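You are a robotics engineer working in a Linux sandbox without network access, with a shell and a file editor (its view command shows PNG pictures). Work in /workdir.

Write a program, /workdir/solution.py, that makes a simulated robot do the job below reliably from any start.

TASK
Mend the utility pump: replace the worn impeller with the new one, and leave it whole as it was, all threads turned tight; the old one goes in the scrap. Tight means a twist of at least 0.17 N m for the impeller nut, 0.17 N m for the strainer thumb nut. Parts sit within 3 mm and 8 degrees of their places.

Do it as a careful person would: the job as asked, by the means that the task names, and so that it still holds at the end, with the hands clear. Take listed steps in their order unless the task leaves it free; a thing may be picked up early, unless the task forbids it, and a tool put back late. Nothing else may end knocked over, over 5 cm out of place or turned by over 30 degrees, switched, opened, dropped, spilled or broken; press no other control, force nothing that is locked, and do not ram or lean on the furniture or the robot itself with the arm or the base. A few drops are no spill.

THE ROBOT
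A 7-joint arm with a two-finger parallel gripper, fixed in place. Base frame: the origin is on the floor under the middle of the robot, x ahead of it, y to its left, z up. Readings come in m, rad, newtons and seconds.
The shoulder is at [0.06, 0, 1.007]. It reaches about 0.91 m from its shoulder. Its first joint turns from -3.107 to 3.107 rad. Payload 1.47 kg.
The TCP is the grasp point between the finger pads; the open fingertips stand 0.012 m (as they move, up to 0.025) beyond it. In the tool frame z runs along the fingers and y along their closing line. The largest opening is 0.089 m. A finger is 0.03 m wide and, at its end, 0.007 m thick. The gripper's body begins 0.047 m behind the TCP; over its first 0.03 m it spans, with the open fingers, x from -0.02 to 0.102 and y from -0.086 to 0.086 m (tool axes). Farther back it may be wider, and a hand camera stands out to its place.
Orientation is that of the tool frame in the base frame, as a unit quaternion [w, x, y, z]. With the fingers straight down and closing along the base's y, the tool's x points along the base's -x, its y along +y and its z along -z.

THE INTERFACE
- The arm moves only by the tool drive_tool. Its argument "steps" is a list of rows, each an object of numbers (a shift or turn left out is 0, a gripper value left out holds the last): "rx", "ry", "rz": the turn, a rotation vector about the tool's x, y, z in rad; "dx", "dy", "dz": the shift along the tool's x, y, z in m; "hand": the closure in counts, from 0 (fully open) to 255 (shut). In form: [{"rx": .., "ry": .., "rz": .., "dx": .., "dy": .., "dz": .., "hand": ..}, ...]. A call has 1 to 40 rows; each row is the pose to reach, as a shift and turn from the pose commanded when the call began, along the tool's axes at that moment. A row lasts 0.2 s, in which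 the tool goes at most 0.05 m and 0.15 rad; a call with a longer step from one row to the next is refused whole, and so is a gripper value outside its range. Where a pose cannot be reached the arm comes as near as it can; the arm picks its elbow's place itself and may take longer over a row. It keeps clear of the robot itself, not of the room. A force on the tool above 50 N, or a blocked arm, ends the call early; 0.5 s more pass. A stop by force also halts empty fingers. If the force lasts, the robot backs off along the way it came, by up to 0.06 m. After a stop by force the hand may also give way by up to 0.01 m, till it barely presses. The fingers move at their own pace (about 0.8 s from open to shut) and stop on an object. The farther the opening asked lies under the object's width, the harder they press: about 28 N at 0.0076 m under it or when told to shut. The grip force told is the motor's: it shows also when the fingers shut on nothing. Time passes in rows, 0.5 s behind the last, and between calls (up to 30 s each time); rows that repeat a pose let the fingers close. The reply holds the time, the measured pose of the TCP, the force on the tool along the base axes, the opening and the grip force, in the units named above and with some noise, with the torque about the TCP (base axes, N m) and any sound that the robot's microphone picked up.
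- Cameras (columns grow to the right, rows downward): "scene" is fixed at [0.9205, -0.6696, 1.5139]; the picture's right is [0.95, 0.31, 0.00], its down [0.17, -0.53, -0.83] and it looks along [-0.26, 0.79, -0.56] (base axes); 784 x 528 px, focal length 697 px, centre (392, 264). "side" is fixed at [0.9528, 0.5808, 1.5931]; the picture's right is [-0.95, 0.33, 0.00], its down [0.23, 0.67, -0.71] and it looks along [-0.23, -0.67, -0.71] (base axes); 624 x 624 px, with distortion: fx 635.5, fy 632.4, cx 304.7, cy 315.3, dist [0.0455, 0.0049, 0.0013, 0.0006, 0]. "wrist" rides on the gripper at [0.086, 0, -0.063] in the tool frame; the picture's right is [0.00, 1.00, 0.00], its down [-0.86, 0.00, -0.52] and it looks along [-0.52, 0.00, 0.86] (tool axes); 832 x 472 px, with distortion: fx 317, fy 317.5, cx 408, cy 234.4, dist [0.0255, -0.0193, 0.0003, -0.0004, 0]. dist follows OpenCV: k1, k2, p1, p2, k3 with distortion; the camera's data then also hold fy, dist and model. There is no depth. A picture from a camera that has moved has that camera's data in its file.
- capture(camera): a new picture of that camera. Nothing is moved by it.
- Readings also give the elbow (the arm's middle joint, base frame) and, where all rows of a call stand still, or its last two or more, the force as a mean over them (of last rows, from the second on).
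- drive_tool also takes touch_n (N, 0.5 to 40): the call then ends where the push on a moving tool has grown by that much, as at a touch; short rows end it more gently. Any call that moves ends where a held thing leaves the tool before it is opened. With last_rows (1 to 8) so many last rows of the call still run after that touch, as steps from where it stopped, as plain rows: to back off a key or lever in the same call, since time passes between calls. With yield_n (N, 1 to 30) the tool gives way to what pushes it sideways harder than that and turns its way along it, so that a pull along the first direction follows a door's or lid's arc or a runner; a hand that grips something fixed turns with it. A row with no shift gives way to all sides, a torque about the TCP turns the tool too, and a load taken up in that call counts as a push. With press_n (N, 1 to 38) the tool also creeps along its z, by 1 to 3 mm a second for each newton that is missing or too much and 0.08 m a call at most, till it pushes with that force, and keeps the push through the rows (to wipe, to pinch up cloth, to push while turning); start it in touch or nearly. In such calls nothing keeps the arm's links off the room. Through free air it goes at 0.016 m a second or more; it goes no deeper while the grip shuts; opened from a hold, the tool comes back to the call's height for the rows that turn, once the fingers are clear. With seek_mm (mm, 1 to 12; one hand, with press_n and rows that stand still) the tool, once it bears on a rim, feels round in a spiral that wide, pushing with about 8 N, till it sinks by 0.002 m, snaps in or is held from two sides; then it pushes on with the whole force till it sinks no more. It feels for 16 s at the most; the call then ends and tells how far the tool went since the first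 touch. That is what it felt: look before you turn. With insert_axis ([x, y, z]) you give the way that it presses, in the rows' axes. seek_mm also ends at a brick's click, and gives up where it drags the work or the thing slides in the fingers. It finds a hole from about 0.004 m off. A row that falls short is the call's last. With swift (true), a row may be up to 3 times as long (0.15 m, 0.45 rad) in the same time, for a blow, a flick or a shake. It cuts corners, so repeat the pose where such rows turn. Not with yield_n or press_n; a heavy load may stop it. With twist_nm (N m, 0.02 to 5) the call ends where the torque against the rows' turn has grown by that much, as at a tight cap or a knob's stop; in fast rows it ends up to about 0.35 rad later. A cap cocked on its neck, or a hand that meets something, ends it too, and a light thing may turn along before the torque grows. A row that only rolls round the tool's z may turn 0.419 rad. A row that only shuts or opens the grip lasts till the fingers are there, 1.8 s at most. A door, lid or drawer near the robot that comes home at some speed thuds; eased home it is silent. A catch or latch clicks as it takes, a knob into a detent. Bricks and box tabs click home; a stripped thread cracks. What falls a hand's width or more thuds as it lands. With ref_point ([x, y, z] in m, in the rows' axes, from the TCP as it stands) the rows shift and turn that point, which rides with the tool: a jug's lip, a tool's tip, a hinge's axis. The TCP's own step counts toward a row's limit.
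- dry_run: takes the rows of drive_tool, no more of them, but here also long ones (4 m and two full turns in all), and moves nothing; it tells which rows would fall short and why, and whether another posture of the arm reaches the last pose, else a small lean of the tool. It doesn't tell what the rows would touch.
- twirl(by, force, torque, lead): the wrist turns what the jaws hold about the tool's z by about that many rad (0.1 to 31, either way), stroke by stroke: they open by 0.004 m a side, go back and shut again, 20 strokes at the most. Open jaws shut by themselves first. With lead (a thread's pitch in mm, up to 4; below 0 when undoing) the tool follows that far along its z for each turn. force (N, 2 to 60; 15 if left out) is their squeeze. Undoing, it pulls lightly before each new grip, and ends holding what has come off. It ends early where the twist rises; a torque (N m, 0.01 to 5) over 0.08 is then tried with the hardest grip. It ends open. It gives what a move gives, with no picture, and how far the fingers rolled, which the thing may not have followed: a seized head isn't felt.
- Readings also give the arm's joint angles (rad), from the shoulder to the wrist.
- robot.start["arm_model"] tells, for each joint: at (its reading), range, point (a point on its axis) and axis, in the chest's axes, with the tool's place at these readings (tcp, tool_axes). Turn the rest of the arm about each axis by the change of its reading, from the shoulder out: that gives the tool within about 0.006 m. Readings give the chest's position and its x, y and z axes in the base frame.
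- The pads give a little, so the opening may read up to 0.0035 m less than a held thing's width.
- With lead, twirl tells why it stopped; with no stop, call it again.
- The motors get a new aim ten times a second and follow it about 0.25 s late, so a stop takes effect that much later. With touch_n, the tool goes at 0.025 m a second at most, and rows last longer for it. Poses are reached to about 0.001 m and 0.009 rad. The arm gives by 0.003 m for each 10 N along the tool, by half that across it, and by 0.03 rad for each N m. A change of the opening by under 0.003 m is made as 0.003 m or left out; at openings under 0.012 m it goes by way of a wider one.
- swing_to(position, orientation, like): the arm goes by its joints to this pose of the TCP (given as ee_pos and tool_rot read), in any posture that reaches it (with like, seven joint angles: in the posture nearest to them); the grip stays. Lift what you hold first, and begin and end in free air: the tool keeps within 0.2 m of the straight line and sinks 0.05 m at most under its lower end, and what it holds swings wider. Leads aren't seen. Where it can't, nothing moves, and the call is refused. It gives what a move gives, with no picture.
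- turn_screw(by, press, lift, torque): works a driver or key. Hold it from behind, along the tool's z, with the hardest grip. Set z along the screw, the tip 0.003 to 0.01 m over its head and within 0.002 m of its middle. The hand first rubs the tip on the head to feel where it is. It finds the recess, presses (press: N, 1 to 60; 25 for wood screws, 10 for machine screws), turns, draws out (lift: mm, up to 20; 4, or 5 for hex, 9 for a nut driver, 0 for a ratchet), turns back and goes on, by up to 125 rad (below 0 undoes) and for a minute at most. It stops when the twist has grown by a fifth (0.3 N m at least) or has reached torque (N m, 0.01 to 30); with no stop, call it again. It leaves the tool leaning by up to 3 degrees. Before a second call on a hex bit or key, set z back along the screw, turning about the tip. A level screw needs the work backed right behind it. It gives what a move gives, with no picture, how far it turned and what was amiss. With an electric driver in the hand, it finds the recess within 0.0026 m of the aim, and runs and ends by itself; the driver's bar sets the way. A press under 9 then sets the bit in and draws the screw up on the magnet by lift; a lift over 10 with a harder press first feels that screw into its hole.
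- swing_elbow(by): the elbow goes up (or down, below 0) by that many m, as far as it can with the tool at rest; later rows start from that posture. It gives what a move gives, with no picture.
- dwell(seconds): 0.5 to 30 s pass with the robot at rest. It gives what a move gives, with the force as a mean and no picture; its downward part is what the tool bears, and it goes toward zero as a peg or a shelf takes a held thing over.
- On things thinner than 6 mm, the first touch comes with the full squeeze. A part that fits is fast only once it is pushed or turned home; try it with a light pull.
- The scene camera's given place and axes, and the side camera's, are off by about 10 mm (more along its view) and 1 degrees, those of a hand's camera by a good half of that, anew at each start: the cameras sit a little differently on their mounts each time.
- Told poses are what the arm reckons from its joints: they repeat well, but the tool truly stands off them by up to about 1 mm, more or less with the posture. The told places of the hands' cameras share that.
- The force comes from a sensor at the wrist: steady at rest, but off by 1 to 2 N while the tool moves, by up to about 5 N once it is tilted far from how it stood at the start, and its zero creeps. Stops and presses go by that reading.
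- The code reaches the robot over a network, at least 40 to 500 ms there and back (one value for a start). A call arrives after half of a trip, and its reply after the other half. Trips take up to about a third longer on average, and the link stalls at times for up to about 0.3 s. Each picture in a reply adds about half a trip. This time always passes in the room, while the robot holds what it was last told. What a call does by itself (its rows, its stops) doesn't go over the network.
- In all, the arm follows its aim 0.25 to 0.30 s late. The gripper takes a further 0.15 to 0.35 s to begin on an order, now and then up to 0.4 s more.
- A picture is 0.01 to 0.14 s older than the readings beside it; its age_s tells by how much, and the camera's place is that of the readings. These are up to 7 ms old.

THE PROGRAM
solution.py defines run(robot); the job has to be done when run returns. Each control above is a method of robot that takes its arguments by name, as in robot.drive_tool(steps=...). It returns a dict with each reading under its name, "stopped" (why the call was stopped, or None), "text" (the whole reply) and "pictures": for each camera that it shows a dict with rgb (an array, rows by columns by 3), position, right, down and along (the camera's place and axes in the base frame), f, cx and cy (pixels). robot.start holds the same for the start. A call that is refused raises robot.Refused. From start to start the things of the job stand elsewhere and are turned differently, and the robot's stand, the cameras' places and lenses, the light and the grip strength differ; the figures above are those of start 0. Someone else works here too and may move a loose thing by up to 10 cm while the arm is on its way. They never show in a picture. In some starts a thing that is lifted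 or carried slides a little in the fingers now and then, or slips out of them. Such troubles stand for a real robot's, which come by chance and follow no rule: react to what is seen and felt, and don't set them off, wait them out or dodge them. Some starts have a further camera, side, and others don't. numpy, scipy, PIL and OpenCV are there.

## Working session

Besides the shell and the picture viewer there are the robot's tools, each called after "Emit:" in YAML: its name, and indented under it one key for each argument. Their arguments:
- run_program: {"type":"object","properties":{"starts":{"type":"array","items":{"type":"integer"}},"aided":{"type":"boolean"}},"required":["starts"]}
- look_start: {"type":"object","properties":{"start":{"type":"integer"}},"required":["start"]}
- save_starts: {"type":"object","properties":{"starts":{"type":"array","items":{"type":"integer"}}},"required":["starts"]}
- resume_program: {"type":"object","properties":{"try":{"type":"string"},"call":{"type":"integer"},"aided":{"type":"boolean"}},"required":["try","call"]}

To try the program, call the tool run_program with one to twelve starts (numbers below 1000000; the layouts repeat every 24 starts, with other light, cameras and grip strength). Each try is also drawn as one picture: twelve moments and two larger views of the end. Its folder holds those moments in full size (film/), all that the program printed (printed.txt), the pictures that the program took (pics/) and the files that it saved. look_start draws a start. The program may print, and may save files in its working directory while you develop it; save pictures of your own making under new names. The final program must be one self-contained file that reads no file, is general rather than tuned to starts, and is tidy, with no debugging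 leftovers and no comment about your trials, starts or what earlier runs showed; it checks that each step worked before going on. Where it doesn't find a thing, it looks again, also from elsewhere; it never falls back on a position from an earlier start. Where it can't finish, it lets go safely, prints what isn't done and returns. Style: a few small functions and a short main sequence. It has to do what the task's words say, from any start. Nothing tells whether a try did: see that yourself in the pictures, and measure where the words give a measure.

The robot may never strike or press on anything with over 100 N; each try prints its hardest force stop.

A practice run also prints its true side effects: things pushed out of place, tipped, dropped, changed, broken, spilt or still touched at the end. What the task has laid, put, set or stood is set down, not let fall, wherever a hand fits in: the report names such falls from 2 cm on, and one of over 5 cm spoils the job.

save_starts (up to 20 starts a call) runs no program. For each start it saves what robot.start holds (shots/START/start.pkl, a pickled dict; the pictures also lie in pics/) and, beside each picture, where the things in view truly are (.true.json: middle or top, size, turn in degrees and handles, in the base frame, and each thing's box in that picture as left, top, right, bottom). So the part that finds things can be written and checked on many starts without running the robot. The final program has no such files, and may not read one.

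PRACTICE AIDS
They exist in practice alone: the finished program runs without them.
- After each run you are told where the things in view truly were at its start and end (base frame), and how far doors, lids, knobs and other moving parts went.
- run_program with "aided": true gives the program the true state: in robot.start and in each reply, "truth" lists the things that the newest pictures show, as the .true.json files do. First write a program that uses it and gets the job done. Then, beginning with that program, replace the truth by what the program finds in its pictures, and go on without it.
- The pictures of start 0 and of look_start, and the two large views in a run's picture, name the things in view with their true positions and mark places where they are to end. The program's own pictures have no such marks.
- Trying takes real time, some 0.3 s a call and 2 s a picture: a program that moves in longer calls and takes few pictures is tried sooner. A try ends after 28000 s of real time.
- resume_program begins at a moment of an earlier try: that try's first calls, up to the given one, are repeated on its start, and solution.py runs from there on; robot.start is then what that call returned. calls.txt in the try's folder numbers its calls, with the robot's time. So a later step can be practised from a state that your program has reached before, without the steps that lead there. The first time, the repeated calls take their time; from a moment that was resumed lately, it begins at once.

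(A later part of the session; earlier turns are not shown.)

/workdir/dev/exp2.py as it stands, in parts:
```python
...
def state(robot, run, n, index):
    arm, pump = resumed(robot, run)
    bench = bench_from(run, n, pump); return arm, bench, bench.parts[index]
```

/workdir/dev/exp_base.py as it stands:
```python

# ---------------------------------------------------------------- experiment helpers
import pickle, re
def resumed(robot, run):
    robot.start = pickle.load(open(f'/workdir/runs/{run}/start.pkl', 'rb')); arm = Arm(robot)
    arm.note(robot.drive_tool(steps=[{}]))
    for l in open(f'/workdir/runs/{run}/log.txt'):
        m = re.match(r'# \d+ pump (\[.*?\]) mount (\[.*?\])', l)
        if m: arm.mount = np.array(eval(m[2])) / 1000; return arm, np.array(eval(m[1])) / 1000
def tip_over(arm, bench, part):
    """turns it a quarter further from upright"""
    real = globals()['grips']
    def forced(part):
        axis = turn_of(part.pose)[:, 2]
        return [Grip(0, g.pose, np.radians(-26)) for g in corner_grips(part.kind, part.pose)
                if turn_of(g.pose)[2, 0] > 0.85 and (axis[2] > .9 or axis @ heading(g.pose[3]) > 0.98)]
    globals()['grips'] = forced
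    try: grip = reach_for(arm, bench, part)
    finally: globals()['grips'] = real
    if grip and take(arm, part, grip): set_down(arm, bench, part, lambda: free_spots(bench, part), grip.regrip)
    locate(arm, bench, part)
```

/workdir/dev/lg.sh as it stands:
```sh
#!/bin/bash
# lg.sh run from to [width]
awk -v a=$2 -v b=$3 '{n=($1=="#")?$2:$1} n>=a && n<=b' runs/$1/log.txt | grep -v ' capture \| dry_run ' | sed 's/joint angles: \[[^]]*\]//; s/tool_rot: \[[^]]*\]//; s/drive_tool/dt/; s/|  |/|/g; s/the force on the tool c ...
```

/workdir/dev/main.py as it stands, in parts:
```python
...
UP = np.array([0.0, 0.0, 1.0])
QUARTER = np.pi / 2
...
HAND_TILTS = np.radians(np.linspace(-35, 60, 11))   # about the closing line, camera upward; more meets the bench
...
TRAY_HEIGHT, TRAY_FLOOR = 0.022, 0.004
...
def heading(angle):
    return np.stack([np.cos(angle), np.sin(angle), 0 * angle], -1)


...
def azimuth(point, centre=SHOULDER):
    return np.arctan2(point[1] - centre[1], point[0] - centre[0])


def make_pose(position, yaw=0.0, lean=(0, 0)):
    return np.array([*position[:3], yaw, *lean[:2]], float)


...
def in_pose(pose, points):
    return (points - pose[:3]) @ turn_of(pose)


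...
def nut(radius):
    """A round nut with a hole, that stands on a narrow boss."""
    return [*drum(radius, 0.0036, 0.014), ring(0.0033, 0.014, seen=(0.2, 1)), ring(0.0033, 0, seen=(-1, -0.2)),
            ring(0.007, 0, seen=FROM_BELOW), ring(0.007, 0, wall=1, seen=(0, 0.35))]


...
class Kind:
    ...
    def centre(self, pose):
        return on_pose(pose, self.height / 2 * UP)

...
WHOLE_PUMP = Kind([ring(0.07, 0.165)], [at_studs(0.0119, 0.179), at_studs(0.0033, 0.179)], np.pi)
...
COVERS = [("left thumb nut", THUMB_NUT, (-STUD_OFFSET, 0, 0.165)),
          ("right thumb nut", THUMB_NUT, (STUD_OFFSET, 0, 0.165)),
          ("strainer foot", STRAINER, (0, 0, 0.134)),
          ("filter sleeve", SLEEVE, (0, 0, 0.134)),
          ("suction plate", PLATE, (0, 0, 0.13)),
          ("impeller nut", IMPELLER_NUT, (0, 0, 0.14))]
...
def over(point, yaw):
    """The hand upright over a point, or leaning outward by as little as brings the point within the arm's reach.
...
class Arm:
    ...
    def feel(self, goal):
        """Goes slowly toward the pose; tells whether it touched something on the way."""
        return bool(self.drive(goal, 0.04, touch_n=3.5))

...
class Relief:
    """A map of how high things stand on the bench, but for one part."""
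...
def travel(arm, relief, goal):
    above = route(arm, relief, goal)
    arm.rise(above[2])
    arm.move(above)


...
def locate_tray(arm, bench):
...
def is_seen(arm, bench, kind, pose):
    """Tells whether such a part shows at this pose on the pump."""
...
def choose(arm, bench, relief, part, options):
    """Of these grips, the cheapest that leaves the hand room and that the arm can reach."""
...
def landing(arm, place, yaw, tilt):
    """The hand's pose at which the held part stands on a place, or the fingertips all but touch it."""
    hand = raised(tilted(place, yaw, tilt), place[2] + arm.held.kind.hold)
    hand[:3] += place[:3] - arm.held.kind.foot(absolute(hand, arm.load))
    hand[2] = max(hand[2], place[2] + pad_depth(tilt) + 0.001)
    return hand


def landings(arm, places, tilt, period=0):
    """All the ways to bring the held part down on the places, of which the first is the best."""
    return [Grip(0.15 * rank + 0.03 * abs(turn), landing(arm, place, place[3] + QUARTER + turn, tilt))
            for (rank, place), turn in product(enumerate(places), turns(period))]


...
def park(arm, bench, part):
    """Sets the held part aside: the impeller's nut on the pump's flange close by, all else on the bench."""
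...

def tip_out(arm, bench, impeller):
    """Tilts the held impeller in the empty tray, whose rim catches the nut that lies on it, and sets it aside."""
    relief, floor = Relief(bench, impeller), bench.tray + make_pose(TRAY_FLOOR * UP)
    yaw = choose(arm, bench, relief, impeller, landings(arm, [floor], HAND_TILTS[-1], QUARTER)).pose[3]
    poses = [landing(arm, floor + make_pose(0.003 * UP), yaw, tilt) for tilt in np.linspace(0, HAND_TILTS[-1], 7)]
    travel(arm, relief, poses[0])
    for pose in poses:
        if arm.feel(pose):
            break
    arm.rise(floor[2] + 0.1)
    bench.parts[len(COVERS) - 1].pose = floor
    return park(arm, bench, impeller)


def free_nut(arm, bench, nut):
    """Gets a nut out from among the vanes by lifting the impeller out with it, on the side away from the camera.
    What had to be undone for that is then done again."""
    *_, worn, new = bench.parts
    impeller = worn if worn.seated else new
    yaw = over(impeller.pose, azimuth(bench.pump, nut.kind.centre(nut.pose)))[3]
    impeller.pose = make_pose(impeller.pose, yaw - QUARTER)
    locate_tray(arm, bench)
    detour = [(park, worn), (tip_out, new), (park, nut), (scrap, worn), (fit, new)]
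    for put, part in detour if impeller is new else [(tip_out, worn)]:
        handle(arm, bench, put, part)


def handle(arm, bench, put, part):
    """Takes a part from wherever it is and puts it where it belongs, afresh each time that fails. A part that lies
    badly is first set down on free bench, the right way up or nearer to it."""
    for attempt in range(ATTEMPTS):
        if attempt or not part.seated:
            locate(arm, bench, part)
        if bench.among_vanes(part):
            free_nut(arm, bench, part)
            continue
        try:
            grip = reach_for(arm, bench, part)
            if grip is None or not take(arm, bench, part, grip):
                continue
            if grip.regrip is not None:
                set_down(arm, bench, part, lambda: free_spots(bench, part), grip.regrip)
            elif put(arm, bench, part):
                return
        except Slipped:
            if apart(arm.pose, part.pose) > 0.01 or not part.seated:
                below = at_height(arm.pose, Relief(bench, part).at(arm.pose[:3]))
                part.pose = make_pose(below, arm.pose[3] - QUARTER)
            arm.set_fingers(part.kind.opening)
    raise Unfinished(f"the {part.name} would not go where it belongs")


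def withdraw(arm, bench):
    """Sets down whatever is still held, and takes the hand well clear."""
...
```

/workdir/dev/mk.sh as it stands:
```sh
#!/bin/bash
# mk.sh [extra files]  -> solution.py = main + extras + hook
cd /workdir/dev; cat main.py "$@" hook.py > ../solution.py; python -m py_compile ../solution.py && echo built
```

```bash
cd /workdir; dev/lg.sh 033_start27 16 240 230 | grep -v 'move<travel\|move<rise<travel' | cut -c1-240 | head -120
```

```text
# 16 choose worn impeller cost 0.00 crowd 0.00 [559.0, 389.0, 895.5] y87 t0@-90 regrip None
17 dt [worn impeller] set_fingers<reach_for<free_nut<handle  :: t: 843.1 | [0.6242, 0.1726, 1.0001] | force: [0.4, -0.3, -0.6] |  width: 0.0385 | force: 0.1 | 
19 dt [worn impeller] feel<reach_for<free_nut  :: t: 849.7 | [0.5584, 0.3892, 0.8948] | force: [0.8, -0.4, -0.3] |  width: 0.0385 | force: 0.0 | 
20 dt [worn impeller] set_fingers<take<free_nut<handle  :: t: 850.9 | [0.5586, 0.3894, 0.895] | force: [0.7, -0.2, -0.4] |  width: 0.022 | force: 25.7 | 
# 21 choose worn impeller cost 0.05 crowd 0.00 [601.6, 181.7, 795.6] y-20 t60@-200 regrip None
24 dt [worn impeller] feel<tip_out<free_nut  :: t: 864.5 | [0.624, 0.1741, 0.7877] | force: [0.8, -0.3, -0.9] |  width: 0.022 | force: 26.5 | 
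25 dt [worn impeller] feel<tip_out<free_nut  :: t: 865.5 | [0.6197, 0.1745, 0.794] | force: [0.4, -0.3, -0.5] |  width: 0.022 | force: 25.9 | 
26 dt [worn impeller] feel<tip_out<free_nut  :: t: 866.7 | [0.6146, 0.1774, 0.7975] | force: [0.6, 0.0, -1.0] |  width: 0.022 | force: 26.3 | 
27 dt [worn impeller] feel<tip_out<free_nut  :: t: 867.7 | [0.6124, 0.178, 0.8004] | force: [1.0, -0.4, -0.8] |  width: 0.022 | force: 26.5 | 
28 dt [worn impeller] feel<tip_out<free_nut  :: t: 868.9 | [0.6066, 0.1801, 0.8009] | force: [0.7, 0.1, -0.7] |  width: 0.022 | force: 25.8 | 
29 dt [worn impeller] feel<tip_out<free_nut  :: t: 870.0 | [0.6043, 0.1802, 0.8009] | force: [0.7, 0.3, -0.7] |  width: 0.022 | force: 25.9 | 
30 dt [worn impeller] feel<tip_out<free_nut  :: t: 871.2 | [0.6021, 0.1822, 0.7991] | force: [0.9, -0.1, -0.6] |  width: 0.022 | force: 0.5 | 
31 dt [worn impeller] move<rise<tip_out  :: t: 872.0 | [0.6021, 0.1818, 0.8147] | force: [0.4, 0.3, -0.7] |  width: 0.0 | force: 18.5 | stopped in row 2: the held thing left the tool
32 dt [worn impeller] set_fingers<free_nut<handle  :: t: 873.7 | [0.6021, 0.1819, 0.8145] | force: [0.8, 0.2, -0.8] |  width: 0.0381 | force: 0.0 | 
# 35 confirm NONE at [602.1, 181.8, 743.9] y-110 t0@-90 :: 0.27 [591.8, 185.8, 743.9] y-94 t0@-90 / 0.00 None true-est [-15.1, 6.2, -5.9] tilt 180
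36 dt [worn impeller] set_fingers<hunt<locate<free_nut  :: t: 880.4 | [0.6024, 0.1818, 0.9701] | force: [0.5, -0.5, -0.4] |  width: 0.0871 | force: 0.1 | 
# 44 inspect worn impeller 0.71 at [638.7, 168.6, 743.9] -> [638.7, 168.4, 743.9] y-121 t0@-90 :: 0.71 [638.7, 168.4, 743.9] y-121 t0@-90 / 0.71 [638.7, 168.4, 744.0] y-121 t0@-90 true-est [0.3, 0.6, 0.1] tilt 0
# 45 choose worn impeller cost 0.00 crowd 0.00 [638.7, 168.4, 785.4] y-31 t0@-90 regrip None
46 dt [worn impeller] set_fingers<reach_for<free_nut<handle  :: t: 898.6 | [0.639, 0.1687, 0.8435] | force: [0.4, 0.1, -0.3] |  width: 0.0385 | force: 0.1 | 
49 dt [worn impeller] feel<reach_for<free_nut  :: t: 902.0 | [0.6381, 0.1673, 0.856] | force: [0.5, -0.8, -0.7] |  width: 0.0385 | force: 0.0 | 
# 50 confirm ok at [638.7, 168.4, 743.9] y-121 t0@-90 :: 0.72 [638.3, 167.9, 743.9] y-121 t0@-90 / 0.00 None true-est [0.7, 1.1, 0.1] tilt 0
51 dt [worn impeller] feel<reach_for<free_nut  :: t: 904.8 | [0.6391, 0.1682, 0.81] | force: [0.4, -0.1, -0.5] |  width: 0.0385 | force: 0.1 | 
# 52 confirm ok at [638.3, 167.9, 743.9] y-121 t0@-90 :: 0.56 [638.9, 168.6, 743.9] y-121 t0@-90 / 0.00 None true-est [0.1, 0.4, 0.1] tilt 0
53 dt [worn impeller] feel<reach_for<free_nut  :: t: 906.8 | [0.6392, 0.1683, 0.786] | force: [0.8, 0.0, -0.3] |  width: 0.0385 | force: 0.0 | 
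54 dt [worn impeller] set_fingers<take<free_nut<handle  :: t: 908.2 | [0.6391, 0.1682, 0.786] | force: [0.7, 0.0, -0.2] |  width: 0.0205 | force: 26.2 | 
# 55 choose worn impeller cost 0.05 crowd 0.00 [600.4, 181.1, 796.6] y-20 t60@-200 regrip None
58 dt [worn impeller] feel<tip_out<free_nut  :: t: 913.6 | [0.6247, 0.1722, 0.8027] | force: [0.3, 0.0, -0.8] |  width: 0.0205 | force: 25.6 | stopped in row 2: touch
59 dt [worn impeller] move<rise<tip_out  :: t: 914.9 | [0.6242, 0.1727, 0.8445] | force: [0.1, 0.5, -1.5] |  width: 0.0205 | force: 25.9 | 
# 60 choose worn impeller cost 0.00 crowd 0.00 [478.9, 160.9, 782.2] y45 t0@-90 regrip None
62 dt [worn impeller] move<set_down<park<tip_out  :: t: 918.5 | [0.4795, 0.1606, 0.8382] | force: [0.4, -0.1, -1.0] |  width: 0.0205 | force: 25.4 | 
63 dt [worn impeller] feel<set_down<park<tip_out  :: t: 921.4 | [0.4794, 0.1607, 0.7927] | force: [0.5, -0.3, -0.7] |  width: 0.0205 | force: 25.9 | stopped in row 2: touch
# 64 choose worn impeller cost 0.00 crowd 0.00 [311.8, 329.7, 782.2] y45 t0@-90 regrip None
67 dt [worn impeller] move<set_down<park<tip_out  :: t: 925.6 | [0.3115, 0.3293, 0.8377] | force: [0.1, -0.2, -0.6] |  width: 0.0205 | force: 25.3 | 
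68 dt [worn impeller] feel<set_down<park<tip_out  :: t: 928.5 | [0.3117, 0.3298, 0.7903] | force: [0.4, -0.2, 0.2] |  width: 0.0 | force: 21.1 | stopped in row 2: touch
69 dt [worn impeller] set_fingers<free_nut<handle  :: t: 930.3 | [0.3117, 0.3297, 0.7903] | force: [0.6, -0.4, -0.1] |  width: 0.0381 | force: 0.0 | 
# 72 confirm NONE at [311.7, 329.8, 739.9] y-45 t0@-90 :: 0.21 [318.0, 330.6, 739.9] y-39 t0@-90 / 0.00 None true-est [-7.7, 19.2, 0.1] tilt 0
73 dt [worn impeller] set_fingers<hunt<locate<free_nut  :: t: 935.4 | [0.3118, 0.3295, 0.9701] | force: [0.5, -0.1, -0.6] |  width: 0.0876 | force: 0.0 | 
# 82 inspect worn impeller 0.61 at [304.7, 348.0, 739.9] -> [304.3, 348.7, 739.9] y-44 t0@-90 :: 0.61 [304.3, 348.7, 739.9] y-44 t0@-90 / 0.62 [304.3, 348.7, 739.7] y-44 t0@-90 true-est [-0.3, 0.3, 0.1] tilt 0
# 84 choose worn impeller cost 0.06 crowd 0.11 [304.3, 348.7, 781.4] y-74 t0@-90 regrip None
85 dt [worn impeller] set_fingers<reach_for<free_nut<handle  :: t: 962.6 | [0.3043, 0.3479, 0.8397] | force: [0.5, -0.2, -0.5] |  width: 0.0385 | force: 0.0 | 
88 dt [worn impeller] feel<reach_for<free_nut  :: t: 965.4 | [0.3034, 0.3489, 0.8508] | force: [0.8, -0.2, -0.4] |  width: 0.0385 | force: 0.1 | 
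# 89 confirm ok at [304.3, 348.7, 739.9] y-44 t0@-90 :: 0.68 [304.2, 348.2, 739.9] y-43 t0@-90 / 0.00 None true-est [-0.2, 0.8, 0.1] tilt 0
90 dt [worn impeller] feel<reach_for<free_nut  :: t: 968.2 | [0.305, 0.3475, 0.8063] | force: [0.4, 0.1, -0.1] |  width: 0.0385 | force: 0.1 | 
# 91 confirm ok at [304.2, 348.2, 739.9] y-43 t0@-90 :: 0.57 [304.3, 348.2, 739.9] y-43 t0@-90 / 0.00 None true-est [-0.3, 0.8, 0.1] tilt 0
92 dt [worn impeller] feel<reach_for<free_nut  :: t: 970.4 | [0.3043, 0.3491, 0.7818] | force: [0.1, 0.5, -0.3] |  width: 0.0385 | force: 0.1 | 
93 dt [worn impeller] set_fingers<take<free_nut<handle  :: t: 971.8 | [0.3045, 0.3491, 0.782] | force: [0.6, 0.3, -0.5] |  width: 0.0216 | force: 26.0 | 
# 94 choose worn impeller cost 0.05 crowd 0.00 [600.2, 181.8, 795.4] y-20 t60@-200 regrip None
97 dt [worn impeller] feel<tip_out<free_nut  :: t: 979.1 | [0.6235, 0.1736, 0.793] | force: [0.9, 0.2, -0.7] |  width: 0.0216 | force: 25.5 | stopped in row 2: touch
98 dt [worn impeller] move<rise<tip_out  :: t: 980.4 | [0.6229, 0.1731, 0.8443] | force: [1.1, 0.2, -1.3] |  width: 0.0216 | force: 25.9 | 
# 99 choose worn impeller cost 0.00 crowd 0.00 [310.6, 329.2, 782.0] y45 t0@-90 regrip None
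101 dt [worn impeller] move<set_down<park<tip_out  :: t: 984.1 | [0.3101, 0.3294, 0.8365] | force: [0.7, 0.2, -1.0] |  width: 0.0216 | force: 25.8 | 
102 dt [worn impeller] feel<set_down<park<tip_out  :: t: 987.2 | [0.3111, 0.3286, 0.7814] | force: [0.8, 0.1, -0.8] |  width: 0.0211 | force: 26.2 | stopped in row 2: touch
103 dt [worn impeller] set_fingers<set_down<park<tip_out  :: t: 988.5 | [0.3112, 0.3287, 0.7825] | force: [1.0, 0.1, -0.7] |  width: 0.0381 | force: 0.1 | 
104 dt [worn impeller] move<rise<set_down<park  :: t: 989.9 | [0.3111, 0.3288, 0.8515] | force: [0.8, 0.1, -0.7] |  width: 0.0381 | force: 0.2 | 
# 105 confirm ok at [311.3, 329.5, 739.9] y75 t0@90 :: 0.70 [311.3, 328.4, 739.9] y84 t0@-90 / 0.00 None true-est [-0.3, 0.6, 0.1] tilt 0
# 109 confirm NONE at [624.0, 173.0, 743.9] y160 t0@-90 :: 0.21 [621.7, 181.8, 743.9] y160 t0@-90 / 0.20 [634.2, 177.5, 754.6] y160 t89@-196 true-est [0.0, 0.0, 1.1] tilt 0
110 dt [impeller nut] set_fingers<hunt<locate  :: t: 999.5 | [0.6232, 0.1724, 0.9704] | force: [0.4, 0.7, -0.6] |  width: 0.0871 | force: 0.1 | 
# 120 inspect impeller nut 0.62 at [581.7, 187.6, 743.9] -> [581.9, 187.7, 757.9] y160 t180@-90 :: 0.62 [581.9, 187.7, 757.9] y160 t180@-90 / 0.63 [581.9, 187.8, 757.6] y160 t180@-90 true-est [0.1, 0.3, 0.1] tilt 180
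# 121 choose impeller nut cost 3.01 crowd 0.53 [594.9, 183.1, 771.4] y-20 t6@-20 regrip -6
122 dt [impeller nut] set_fingers<reach_for  :: t: 1029.8 | [0.5816, 0.1881, 0.8439] | force: [0.5, 0.5, -0.5] |  width: 0.0376 | force: 0.1 | 
124 dt [impeller nut] feel<reach_for  :: t: 1032.0 | [0.5946, 0.1831, 0.8414] | force: [0.6, 0.2, -0.5] |  width: 0.0376 | force: 0.1 | 
# 125 confirm ok at [581.9, 187.7, 757.9] y160 t180@-90 :: 0.71 [581.9, 187.6, 757.9] y160 t180@-90 / 0.47 [583.7, 186.9, 743.9] y160 t0@-90 true-est [0.1, 0.4, 0.1] tilt 180
126 dt [impeller nut] feel<reach_for  :: t: 1034.8 | [0.5949, 0.1828, 0.7971] | force: [0.4, 0.1, -1.0] |  width: 0.0376 | force: 0.1 | 
# 127 confirm ok at [581.9, 187.6, 757.9] y160 t180@-90 :: 0.54 [582.1, 187.6, 757.9] y160 t180@-90 / 0.42 [570.4, 193.3, 754.6] y160 t89@-24 true-est [-0.1, 0.4, 0.1] tilt 180
128 dt [impeller nut] feel<reach_for  :: t: 1036.8 | [0.5956, 0.1829, 0.7709] | force: [0.9, -0.1, -0.2] |  width: 0.0372 | force: 0.1 | 
129 dt [impeller nut] set_fingers<take  :: t: 1038.3 | [0.5957, 0.1829, 0.7711] | force: [1.1, 0.0, -0.2] |  width: 0.0205 | force: 26.2 | 
# 130 choose impeller nut cost 0.07 crowd 0.00 [421.8, 456.1, 767.4] y-90 t6@-90 regrip None
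133 dt [impeller nut] move<set_down  :: t: 1045.1 | [0.422, 0.4557, 0.8221] | force: [0.9, 0.0, -0.5] |  width: 0.0205 | force: 25.9 | 
134 dt [impeller nut] feel<set_down  :: t: 1048.3 | [0.4211, 0.4561, 0.7669] | force: [0.5, 0.0, 0.2] |  width: 0.0205 | force: 26.1 | stopped in row 2: touch
135 dt [impeller nut] set_fingers<set_down  :: t: 1049.5 | [0.4211, 0.4561, 0.7668] | force: [0.7, 0.3, -0.3] |  width: 0.0376 | force: 0.1 | 
136 dt [impeller nut] move<rise<set_down  :: t: 1050.9 | [0.4207, 0.4561, 0.8375] | force: [0.8, -0.1, -0.5] |  width: 0.0376 | force: 0.0 | 
# 140 confirm ok at [421.6, 470.3, 753.9] y76 t180@-167 :: 0.69 [420.7, 471.3, 753.9] y76 t180@-167 / 0.70 [419.8, 471.5, 739.9] y76 t0@-90 true-est [0.3, 0.7, 0.1] tilt 180
# 148 choose impeller nut cost 2.64 crowd 0.00 [420.6, 470.9, 769.9] y76 t26@76 regrip 60
150 dt [impeller nut] feel<reach_for  :: t: 1067.7 | [0.4209, 0.4703, 0.8405] | force: [0.6, 0.3, -0.5] |  width: 0.0376 | force: 0.2 | 
# 151 confirm ok at [420.7, 471.3, 753.9] y76 t180@-167 :: 0.70 [421.3, 471.7, 753.9] y76 t180@-167 / 0.51 [422.0, 474.5, 739.9] y76 t0@-90 true-est [-0.3, 0.3, 0.1] tilt 180
152 dt [impeller nut] feel<reach_for  :: t: 1070.4 | [0.421, 0.4716, 0.7944] | force: [0.9, -0.1, -0.5] |  width: 0.0376 | force: 0.0 | 
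# 153 confirm ok at [421.3, 471.7, 753.9] y76 t180@-167 :: 0.62 [421.3, 472.1, 753.9] y76 t180@-167 / 0.36 [422.5, 477.1, 739.9] y76 t0@-90 true-est [-0.3, -0.1, 0.1] tilt 180
154 dt [impeller nut] feel<reach_for  :: t: 1072.4 | [0.4212, 0.4709, 0.7694] | force: [0.6, -0.2, -0.6] |  width: 0.0376 | force: 0.0 | 
155 dt [impeller nut] set_fingers<take  :: t: 1073.6 | [0.4212, 0.4712, 0.7699] | force: [0.8, -0.2, -0.5] |  width: 0.0216 | force: 25.7 | 
# 161 choose impeller nut cost 0.47 crowd 0.44 [538.4, 239.2, 766.4] y15 t60@-165 regrip None
164 dt [impeller nut] move<set_down  :: t: 1082.5 | [0.5386, 0.239, 0.8206] | force: [0.4, -0.3, -1.3] |  width: 0.0216 | force: 26.0 | 
165 dt [impeller nut] feel<set_down  :: t: 1085.6 | [0.5392, 0.2394, 0.7686] | force: [0.8, -0.2, -0.9] |  width: 0.0216 | force: 26.3 | stopped in row 2: touch
166 dt [impeller nut] set_fingers<set_down  :: t: 1087.0 | [0.5386, 0.24, 0.7688] | force: [0.6, 0.2, -0.4] |  width: 0.0381 | force: 0.0 | 
167 dt [impeller nut] move<rise<set_down  :: t: 1088.4 | [0.5386, 0.239, 0.8375] | force: [0.5, -0.2, -0.6] |  width: 0.0381 | force: 0.1 | 
# 171 confirm NONE at [553.3, 243.3, 750.6] y142 t90@15 :: 0.20 [544.9, 247.2, 750.6] y142 t80@4 / 0.27 [549.8, 243.4, 753.9] y142 t180@-90 true-est [-14.1, 1.9, -3.6] tilt 0
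172 dt [impeller nut] set_fingers<hunt<locate  :: t: 1099.5 | [0.5529, 0.2436, 0.9694] | force: [0.8, -0.1, -0.4] |  width: 0.0876 | force: 0.2 | 
# 182 inspect impeller nut 0.28 at [462.7, 270.3, 766.0] -> [434.4, 266.0, 764.7] y142 t93@-35 :: 0.28 [434.4, 266.0, 764.7] y142 t93@-35 / 0.66 [457.5, 277.1, 752.0] y142 t2@-114 true-est [16.8, 15.0, -11.3] tilt 0
# 191 inspect impeller nut 0.71 at [560.1, 245.1, 739.9] -> [546.3, 246.6, 739.9] y142 t0@-90 :: 0.71 [546.3, 246.6, 739.9] y142 t0@-90 / 0.72 [546.7, 247.4, 740.1] y142 t4@-118 true-est [-0.3, 0.4, 0.1] tilt 0
# 192 choose impeller nut cost 0.01 crowd 0.59 [546.3, 246.6, 765.9] y-143 t0@-90 regrip None
193 dt [impeller nut] set_fingers<reach_for  :: t: 1156.5 | [0.5605, 0.2459, 0.8829] | force: [0.9, -0.6, -0.7] |  width: 0.0372 | force: 0.1 | 
195 dt [impeller nut] feel<reach_for  :: t: 1162.2 | [0.5466, 0.2472, 0.8356] | force: [0.8, 0.0, -0.6] |  width: 0.0372 | force: 0.1 | 
# 196 confirm ok at [546.3, 246.6, 739.9] y142 t0@-90 :: 0.63 [546.3, 246.5, 739.9] y142 t0@-90 / 0.49 [548.4, 248.1, 753.9] y142 t180@-90 true-est [-0.3, 0.5, 0.1] tilt 0
197 dt [impeller nut] feel<reach_for  :: t: 1164.9 | [0.5457, 0.2461, 0.7904] | force: [0.7, -0.5, -0.3] |  width: 0.0372 | force: 0.1 | 
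# 198 confirm ok at [546.3, 246.5, 739.9] y142 t0@-90 :: 0.62 [546.0, 246.8, 739.9] y142 t0@-90 / 0.55 [557.5, 254.8, 750.6] y142 t81@-146 true-est [-0.0, 0.2, 0.1] tilt 0
199 dt [impeller nut] feel<reach_for  :: t: 1166.9 | [0.5461, 0.2469, 0.7663] | force: [0.7, -0.2, -0.3] |  width: 0.0372 | force: 0.1 | 
200 dt [impeller nut] set_fingers<take  :: t: 1168.3 | [0.5461, 0.2469, 0.7665] | force: [0.6, -0.3, -0.3] |  width: 0.022 | force: 25.7 | 
# 202 choose impeller nut cost 0.07 crowd 0.00 [421.6, 470.5, 766.3] y-90 t0@90 regrip None
205 dt [impeller nut] move<set_down<park  :: t: 1174.5 | [0.4217, 0.4712, 0.8211] | force: [0.7, -0.3, -0.5] |  width: 0.0216 | force: 25.9 | 
206 dt [impeller nut] feel<set_down<park  :: t: 1177.7 | [0.4207, 0.4694, 0.766] | force: [0.6, -0.3, 0.0] |  width: 0.0216 | force: 26.2 | stopped in row 2: touch
207 dt [impeller nut] set_fingers<set_down<park  :: t: 1179.1 | [0.4207, 0.4695, 0.766] | force: [0.6, 0.1, -0.6] |  width: 0.0376 | force: 0.0 | 
208 dt [impeller nut] move<rise<set_down<park  :: t: 1180.5 | [0.4211, 0.4695, 0.836] | force: [0.5, -0.3, -1.1] |  width: 0.0376 | force: 0.0 | 
# 209 confirm ok at [421.6, 470.3, 739.9] y-165 t0@-270 :: 0.70 [420.5, 469.0, 739.9] y-165 t0@-90 / 0.47 [420.5, 471.4, 753.9] y-165 t180@-90 true-est [-0.5, 1.0, 0.1] tilt 0
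```

```bash
cd /workdir; python - <<'EOF'
s=open('dev/main.py').read()
a=s.index('def tip_out('); b=s.index('def handle(')
s=s[:a]+'''def tip_out(arm, bench, impeller):
    """Tilts the impeller that was just lifted out in the empty tray, whose rim catches the nut that lies on it.
    Then sets the impeller aside."""
    if impeller.seated:
        relief, floor = Relief(bench, impeller), bench.tray + make_pose(TRAY_FLOOR * UP)
        yaw = choose(arm, bench, relief, impeller, landings(arm, [floor], HAND_TILTS[-1], QUARTER)).pose[3]
        poses = [landing(arm, floor + make_pose(0.003 * UP), yaw, tilt) for tilt in np.linspace(0, 0.9, 6)]
        travel(arm, relief, poses[0])
        bench.parts[len(COVERS) - 1].pose = floor
        for pose in (*poses, poses[0] + make_pose(0.05 * UP)):
            if arm.feel(pose):
                break
    return park(arm, bench, impeller)


def free_nut(arm, bench, nut):
    """Gets a nut out from among the vanes by lifting the impeller out with it, on the side away from the camera.
    What had to be undone for that is then done again."""
    *_, worn, new = bench.parts
    impeller = worn if worn.seated else new
    yaw = over(impeller.pose, azimuth(bench.pump, nut.kind.centre(nut.pose)))[3]
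    impeller.pose = make_pose(impeller.pose, yaw - QUARTER)
    locate_tray(arm, bench)
    detour = [(park, worn), (tip_out, new), (park, nut), (scrap, worn), (fit, new)]
    for put, part in detour if impeller is new else [(tip_out, worn)]:
        handle(arm, bench, put, part)


'''+s[b:]
open('dev/main.py','w').write(s)
EOF
cat > dev/exp3.py <<'EOF'

def run(robot):
    arm, bench, part = state(robot, '017_start46', 190, 5)
    for p in bench.parts: print(p.name, np.round(1000 * in_pose(bench.pump, p.pose[:3])))
    part.pose = part.seat + make_pose(0.02 * heading(0.))
    *covers, worn, new = bench.parts
    new.pose = new.seat
    try:
        for p in covers[::-1]: handle(arm, bench, fit, p)
        print(is_seen(arm, bench, WHOLE_PUMP, bench.pump))
    except Unfinished as e: print('Unfinished', e)
    withdraw(arm, bench)
EOF
cd dev; ./mk.sh exp_base.py exp2.py exp3.py; cd ..; dev/lg.sh 017_start46 186 198 200; sed -n 190,200p runs/017_start46/calls.txt
```

```text
built
186 dt [impeller nut] move<rise<travel<insert  :: t: 896.2 | [0.4842, 0.3145, 0.9784] | force: [0.0, -0.6, -0.3] |  width: 0.02 | force: 28.0 | 
187 dt [impeller nut] move<travel<insert<fit  :: t: 897.5 | [0.5246, 0.3531, 0.9773] | force: [-0.1, -0.5, 0.0] |  width: 0.02 | force: 28.5 | 
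# 188 held [-1.7, -1.0, -0.7, 0.0, -2.7, 31.2] agr 0.78 true-est [0.9, 0.9, 1.4] tilt 1
189 dt [impeller nut] move<insert<fit  :: t: 898.9 | [0.5248, 0.3545, 0.9778] | force: [-0.3, -0.5, 0.0] |  width: 0.02 | force: 27.5 | 
190 dt [impeller nut] feel<insert<fit  :: t: 902.5 | [0.5253, 0.3544, 0.9147] | force: [-0.6, -0.8, 0.2] |  width: 0.02 | force: 27.4 | stopped in row 2: touch
191 dt [impeller nut] set_fingers<fit  :: t: 904.1 | [0.5254, 0.3545, 0.9149] | force: [-0.2, -0.6, 0.1] |  width: 0.0372 | force: 0.1 | 
192 dt [impeller nut] move<tighten<fit  :: t: 905.0 | [0.5238, 0.3535, 0.913] | force: [0.1, -0.6, 0.0] |  width: 0.0372 | force: 0.1 | 
193 twirl [impeller nut] twirl<tighten<fit {'by': 31, 'lead': 1.0, 'force': 30, 'torque': 0.25} :: t: 946.5 | [0.5236, 0.3534, 0.9116] | force: [0.2, -0.4, 0.3] |  width: 0.0112 | force: 0.1 | fingers
# 193 tighten FALSE impeller nut
194 dt [impeller nut] move<rise<travel<look_at  :: t: 948.1 | [0.5237, 0.3534, 0.9791] | force: [-0.3, -0.3, 0.1] |  width: 0.0112 | force: 0.1 | 
195 dt [impeller nut] move<travel<look_at<locate  :: t: 949.8 | [0.5238, 0.3534, 0.9802] | force: [-0.2, -0.5, 0.1] |  width: 0.0112 | force: 0.0 | 
# 196 confirm NONE at [523.7, 353.4, 879.7] y-45 t0@-90 :: 0.43 [528.4, 357.1, 879.7] y-45 t0@-90 / 0.45 [526.8, 356.1, 893.7] y-45 t180@-90 true-est [0.3, -0.4, -18.7] tilt 4
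197 dt [impeller nut] set_fingers<hunt<locate  :: t: 952.2 | [0.5239, 0.3532, 0.9805] | force: [-0.2, -0.2, 0.3] |  width: 0.0876 | force: 0.0 | 
198 dt [impeller nut] move<travel<look_at<suspects  :: t: 954.3 | [0.5235, 0.3541, 0.9796] | force: [-0.2, -0.7, 0.3] |  width: 0.0876 | force: 0.1 | 
190 902.5 s drive_tool
191 904.1 s drive_tool
192 905.0 s drive_tool
193 946.5 s twirl
194 948.1 s drive_tool
195 949.8 s drive_tool
196 950.0 s capture
197 952.2 s drive_tool
198 954.3 s drive_tool
199 954.5 s capture
200 960.1 s drive_tool
```

Emit:
resume_program:
  try: "017_start46"
  call: 195
  aided: true

```text
start 46: the program ran to its end; ended at 1642 s after 385 calls; force stops 0; side effects: none; picture: runs/034_start46/film.png
truly, at the start (base frame, m): new impeller middle [0.486, 0.211, 0.753], turned -120.0 degrees; suction plate middle [0.523, 0.354, 0.881], turned -45.0 degrees; strainer foot middle [0.523, 0.354, 0.897], turned -45.0 degrees; strainer thumb nut middle [0.484, 0.393, 0.912], turned -45.0 degrees; strainer thumb nut middle [0.563, 0.314, 0.912], turned -45.0 degrees; scrap top [0.728, 0.177, 0.744], turned -45.0 degrees
truly, at the end (base frame, m): new impeller middle [0.359, 0.55, 0.753], turned -135.0 degrees; suction plate middle [0.56, 0.093, 0.751], turned -45.0 degrees; strainer foot middle [0.287, 0.432, 0.763], turned -45.0 degrees; impeller nut middle [0.66, 0.267, 0.747], turned 0.0 degrees; strainer thumb nut middle [0.616, 0.222, 0.747], turned -15.0 degrees; strainer thumb nut middle [0.564, 0.211, 0.747], turned 75.0 degrees; worn impeller middle [0.284, 0.286, 0.753], turned -45.0 degrees; scrap top [0.728, 0.177, 0.744], turned -45.0 degrees; pump leaflet middle [0.863, 0.352, 0.873], turned -34.0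 degrees; scrap tray middle [0.728, 0.177, 0.752], turned -45.0 degrees
left thumb nut [158. -28.   0.]
right thumb nut [129. -72.   0.]
strainer foot [-223. -112.   -0.]
filter sleeve [-158.   28.    0.]
suction plate [ 210. -158.    0.]
impeller nut [  0.  -0. 212.]
worn impeller [269.  20.   4.]
new impeller [  0.  -0. 114.]
Unfinished the impeller nut would not go where it belongs
11 vanes [515.6, 330.8, 867.4] y0 t90@-110 true-est [-2.2, -2.2, -0.4] tilt 98; 72 inspect impeller nut 0.35; 80 inspect impeller nut 0.31; 87 inspect impeller nut 0.43; 99 inspect impeller nut 0.30; 114 inspect impeller nut 0.53; 115 choose impeller nut; 119 reach_for FALSE impeller nut; 124 choose impeller nut; 128 reach_for FALSE impeller nut; 133 choose impeller nut; 136 reach_for FALSE impeller nut; 140 choose impeller nut; 143 reach_for FALSE impeller nut; 151 choose impeller nut; 155 reach_for FALSE impeller nut; 163 choose impeller nut; 166 reach_for FALSE impeller nut; 167 short: impeller nut ['rise', 'travel']; 168 short: impeller nut ['rise', 'travel']; 174 choose impeller nut; 20
real 861 s, cpu 73 s
```

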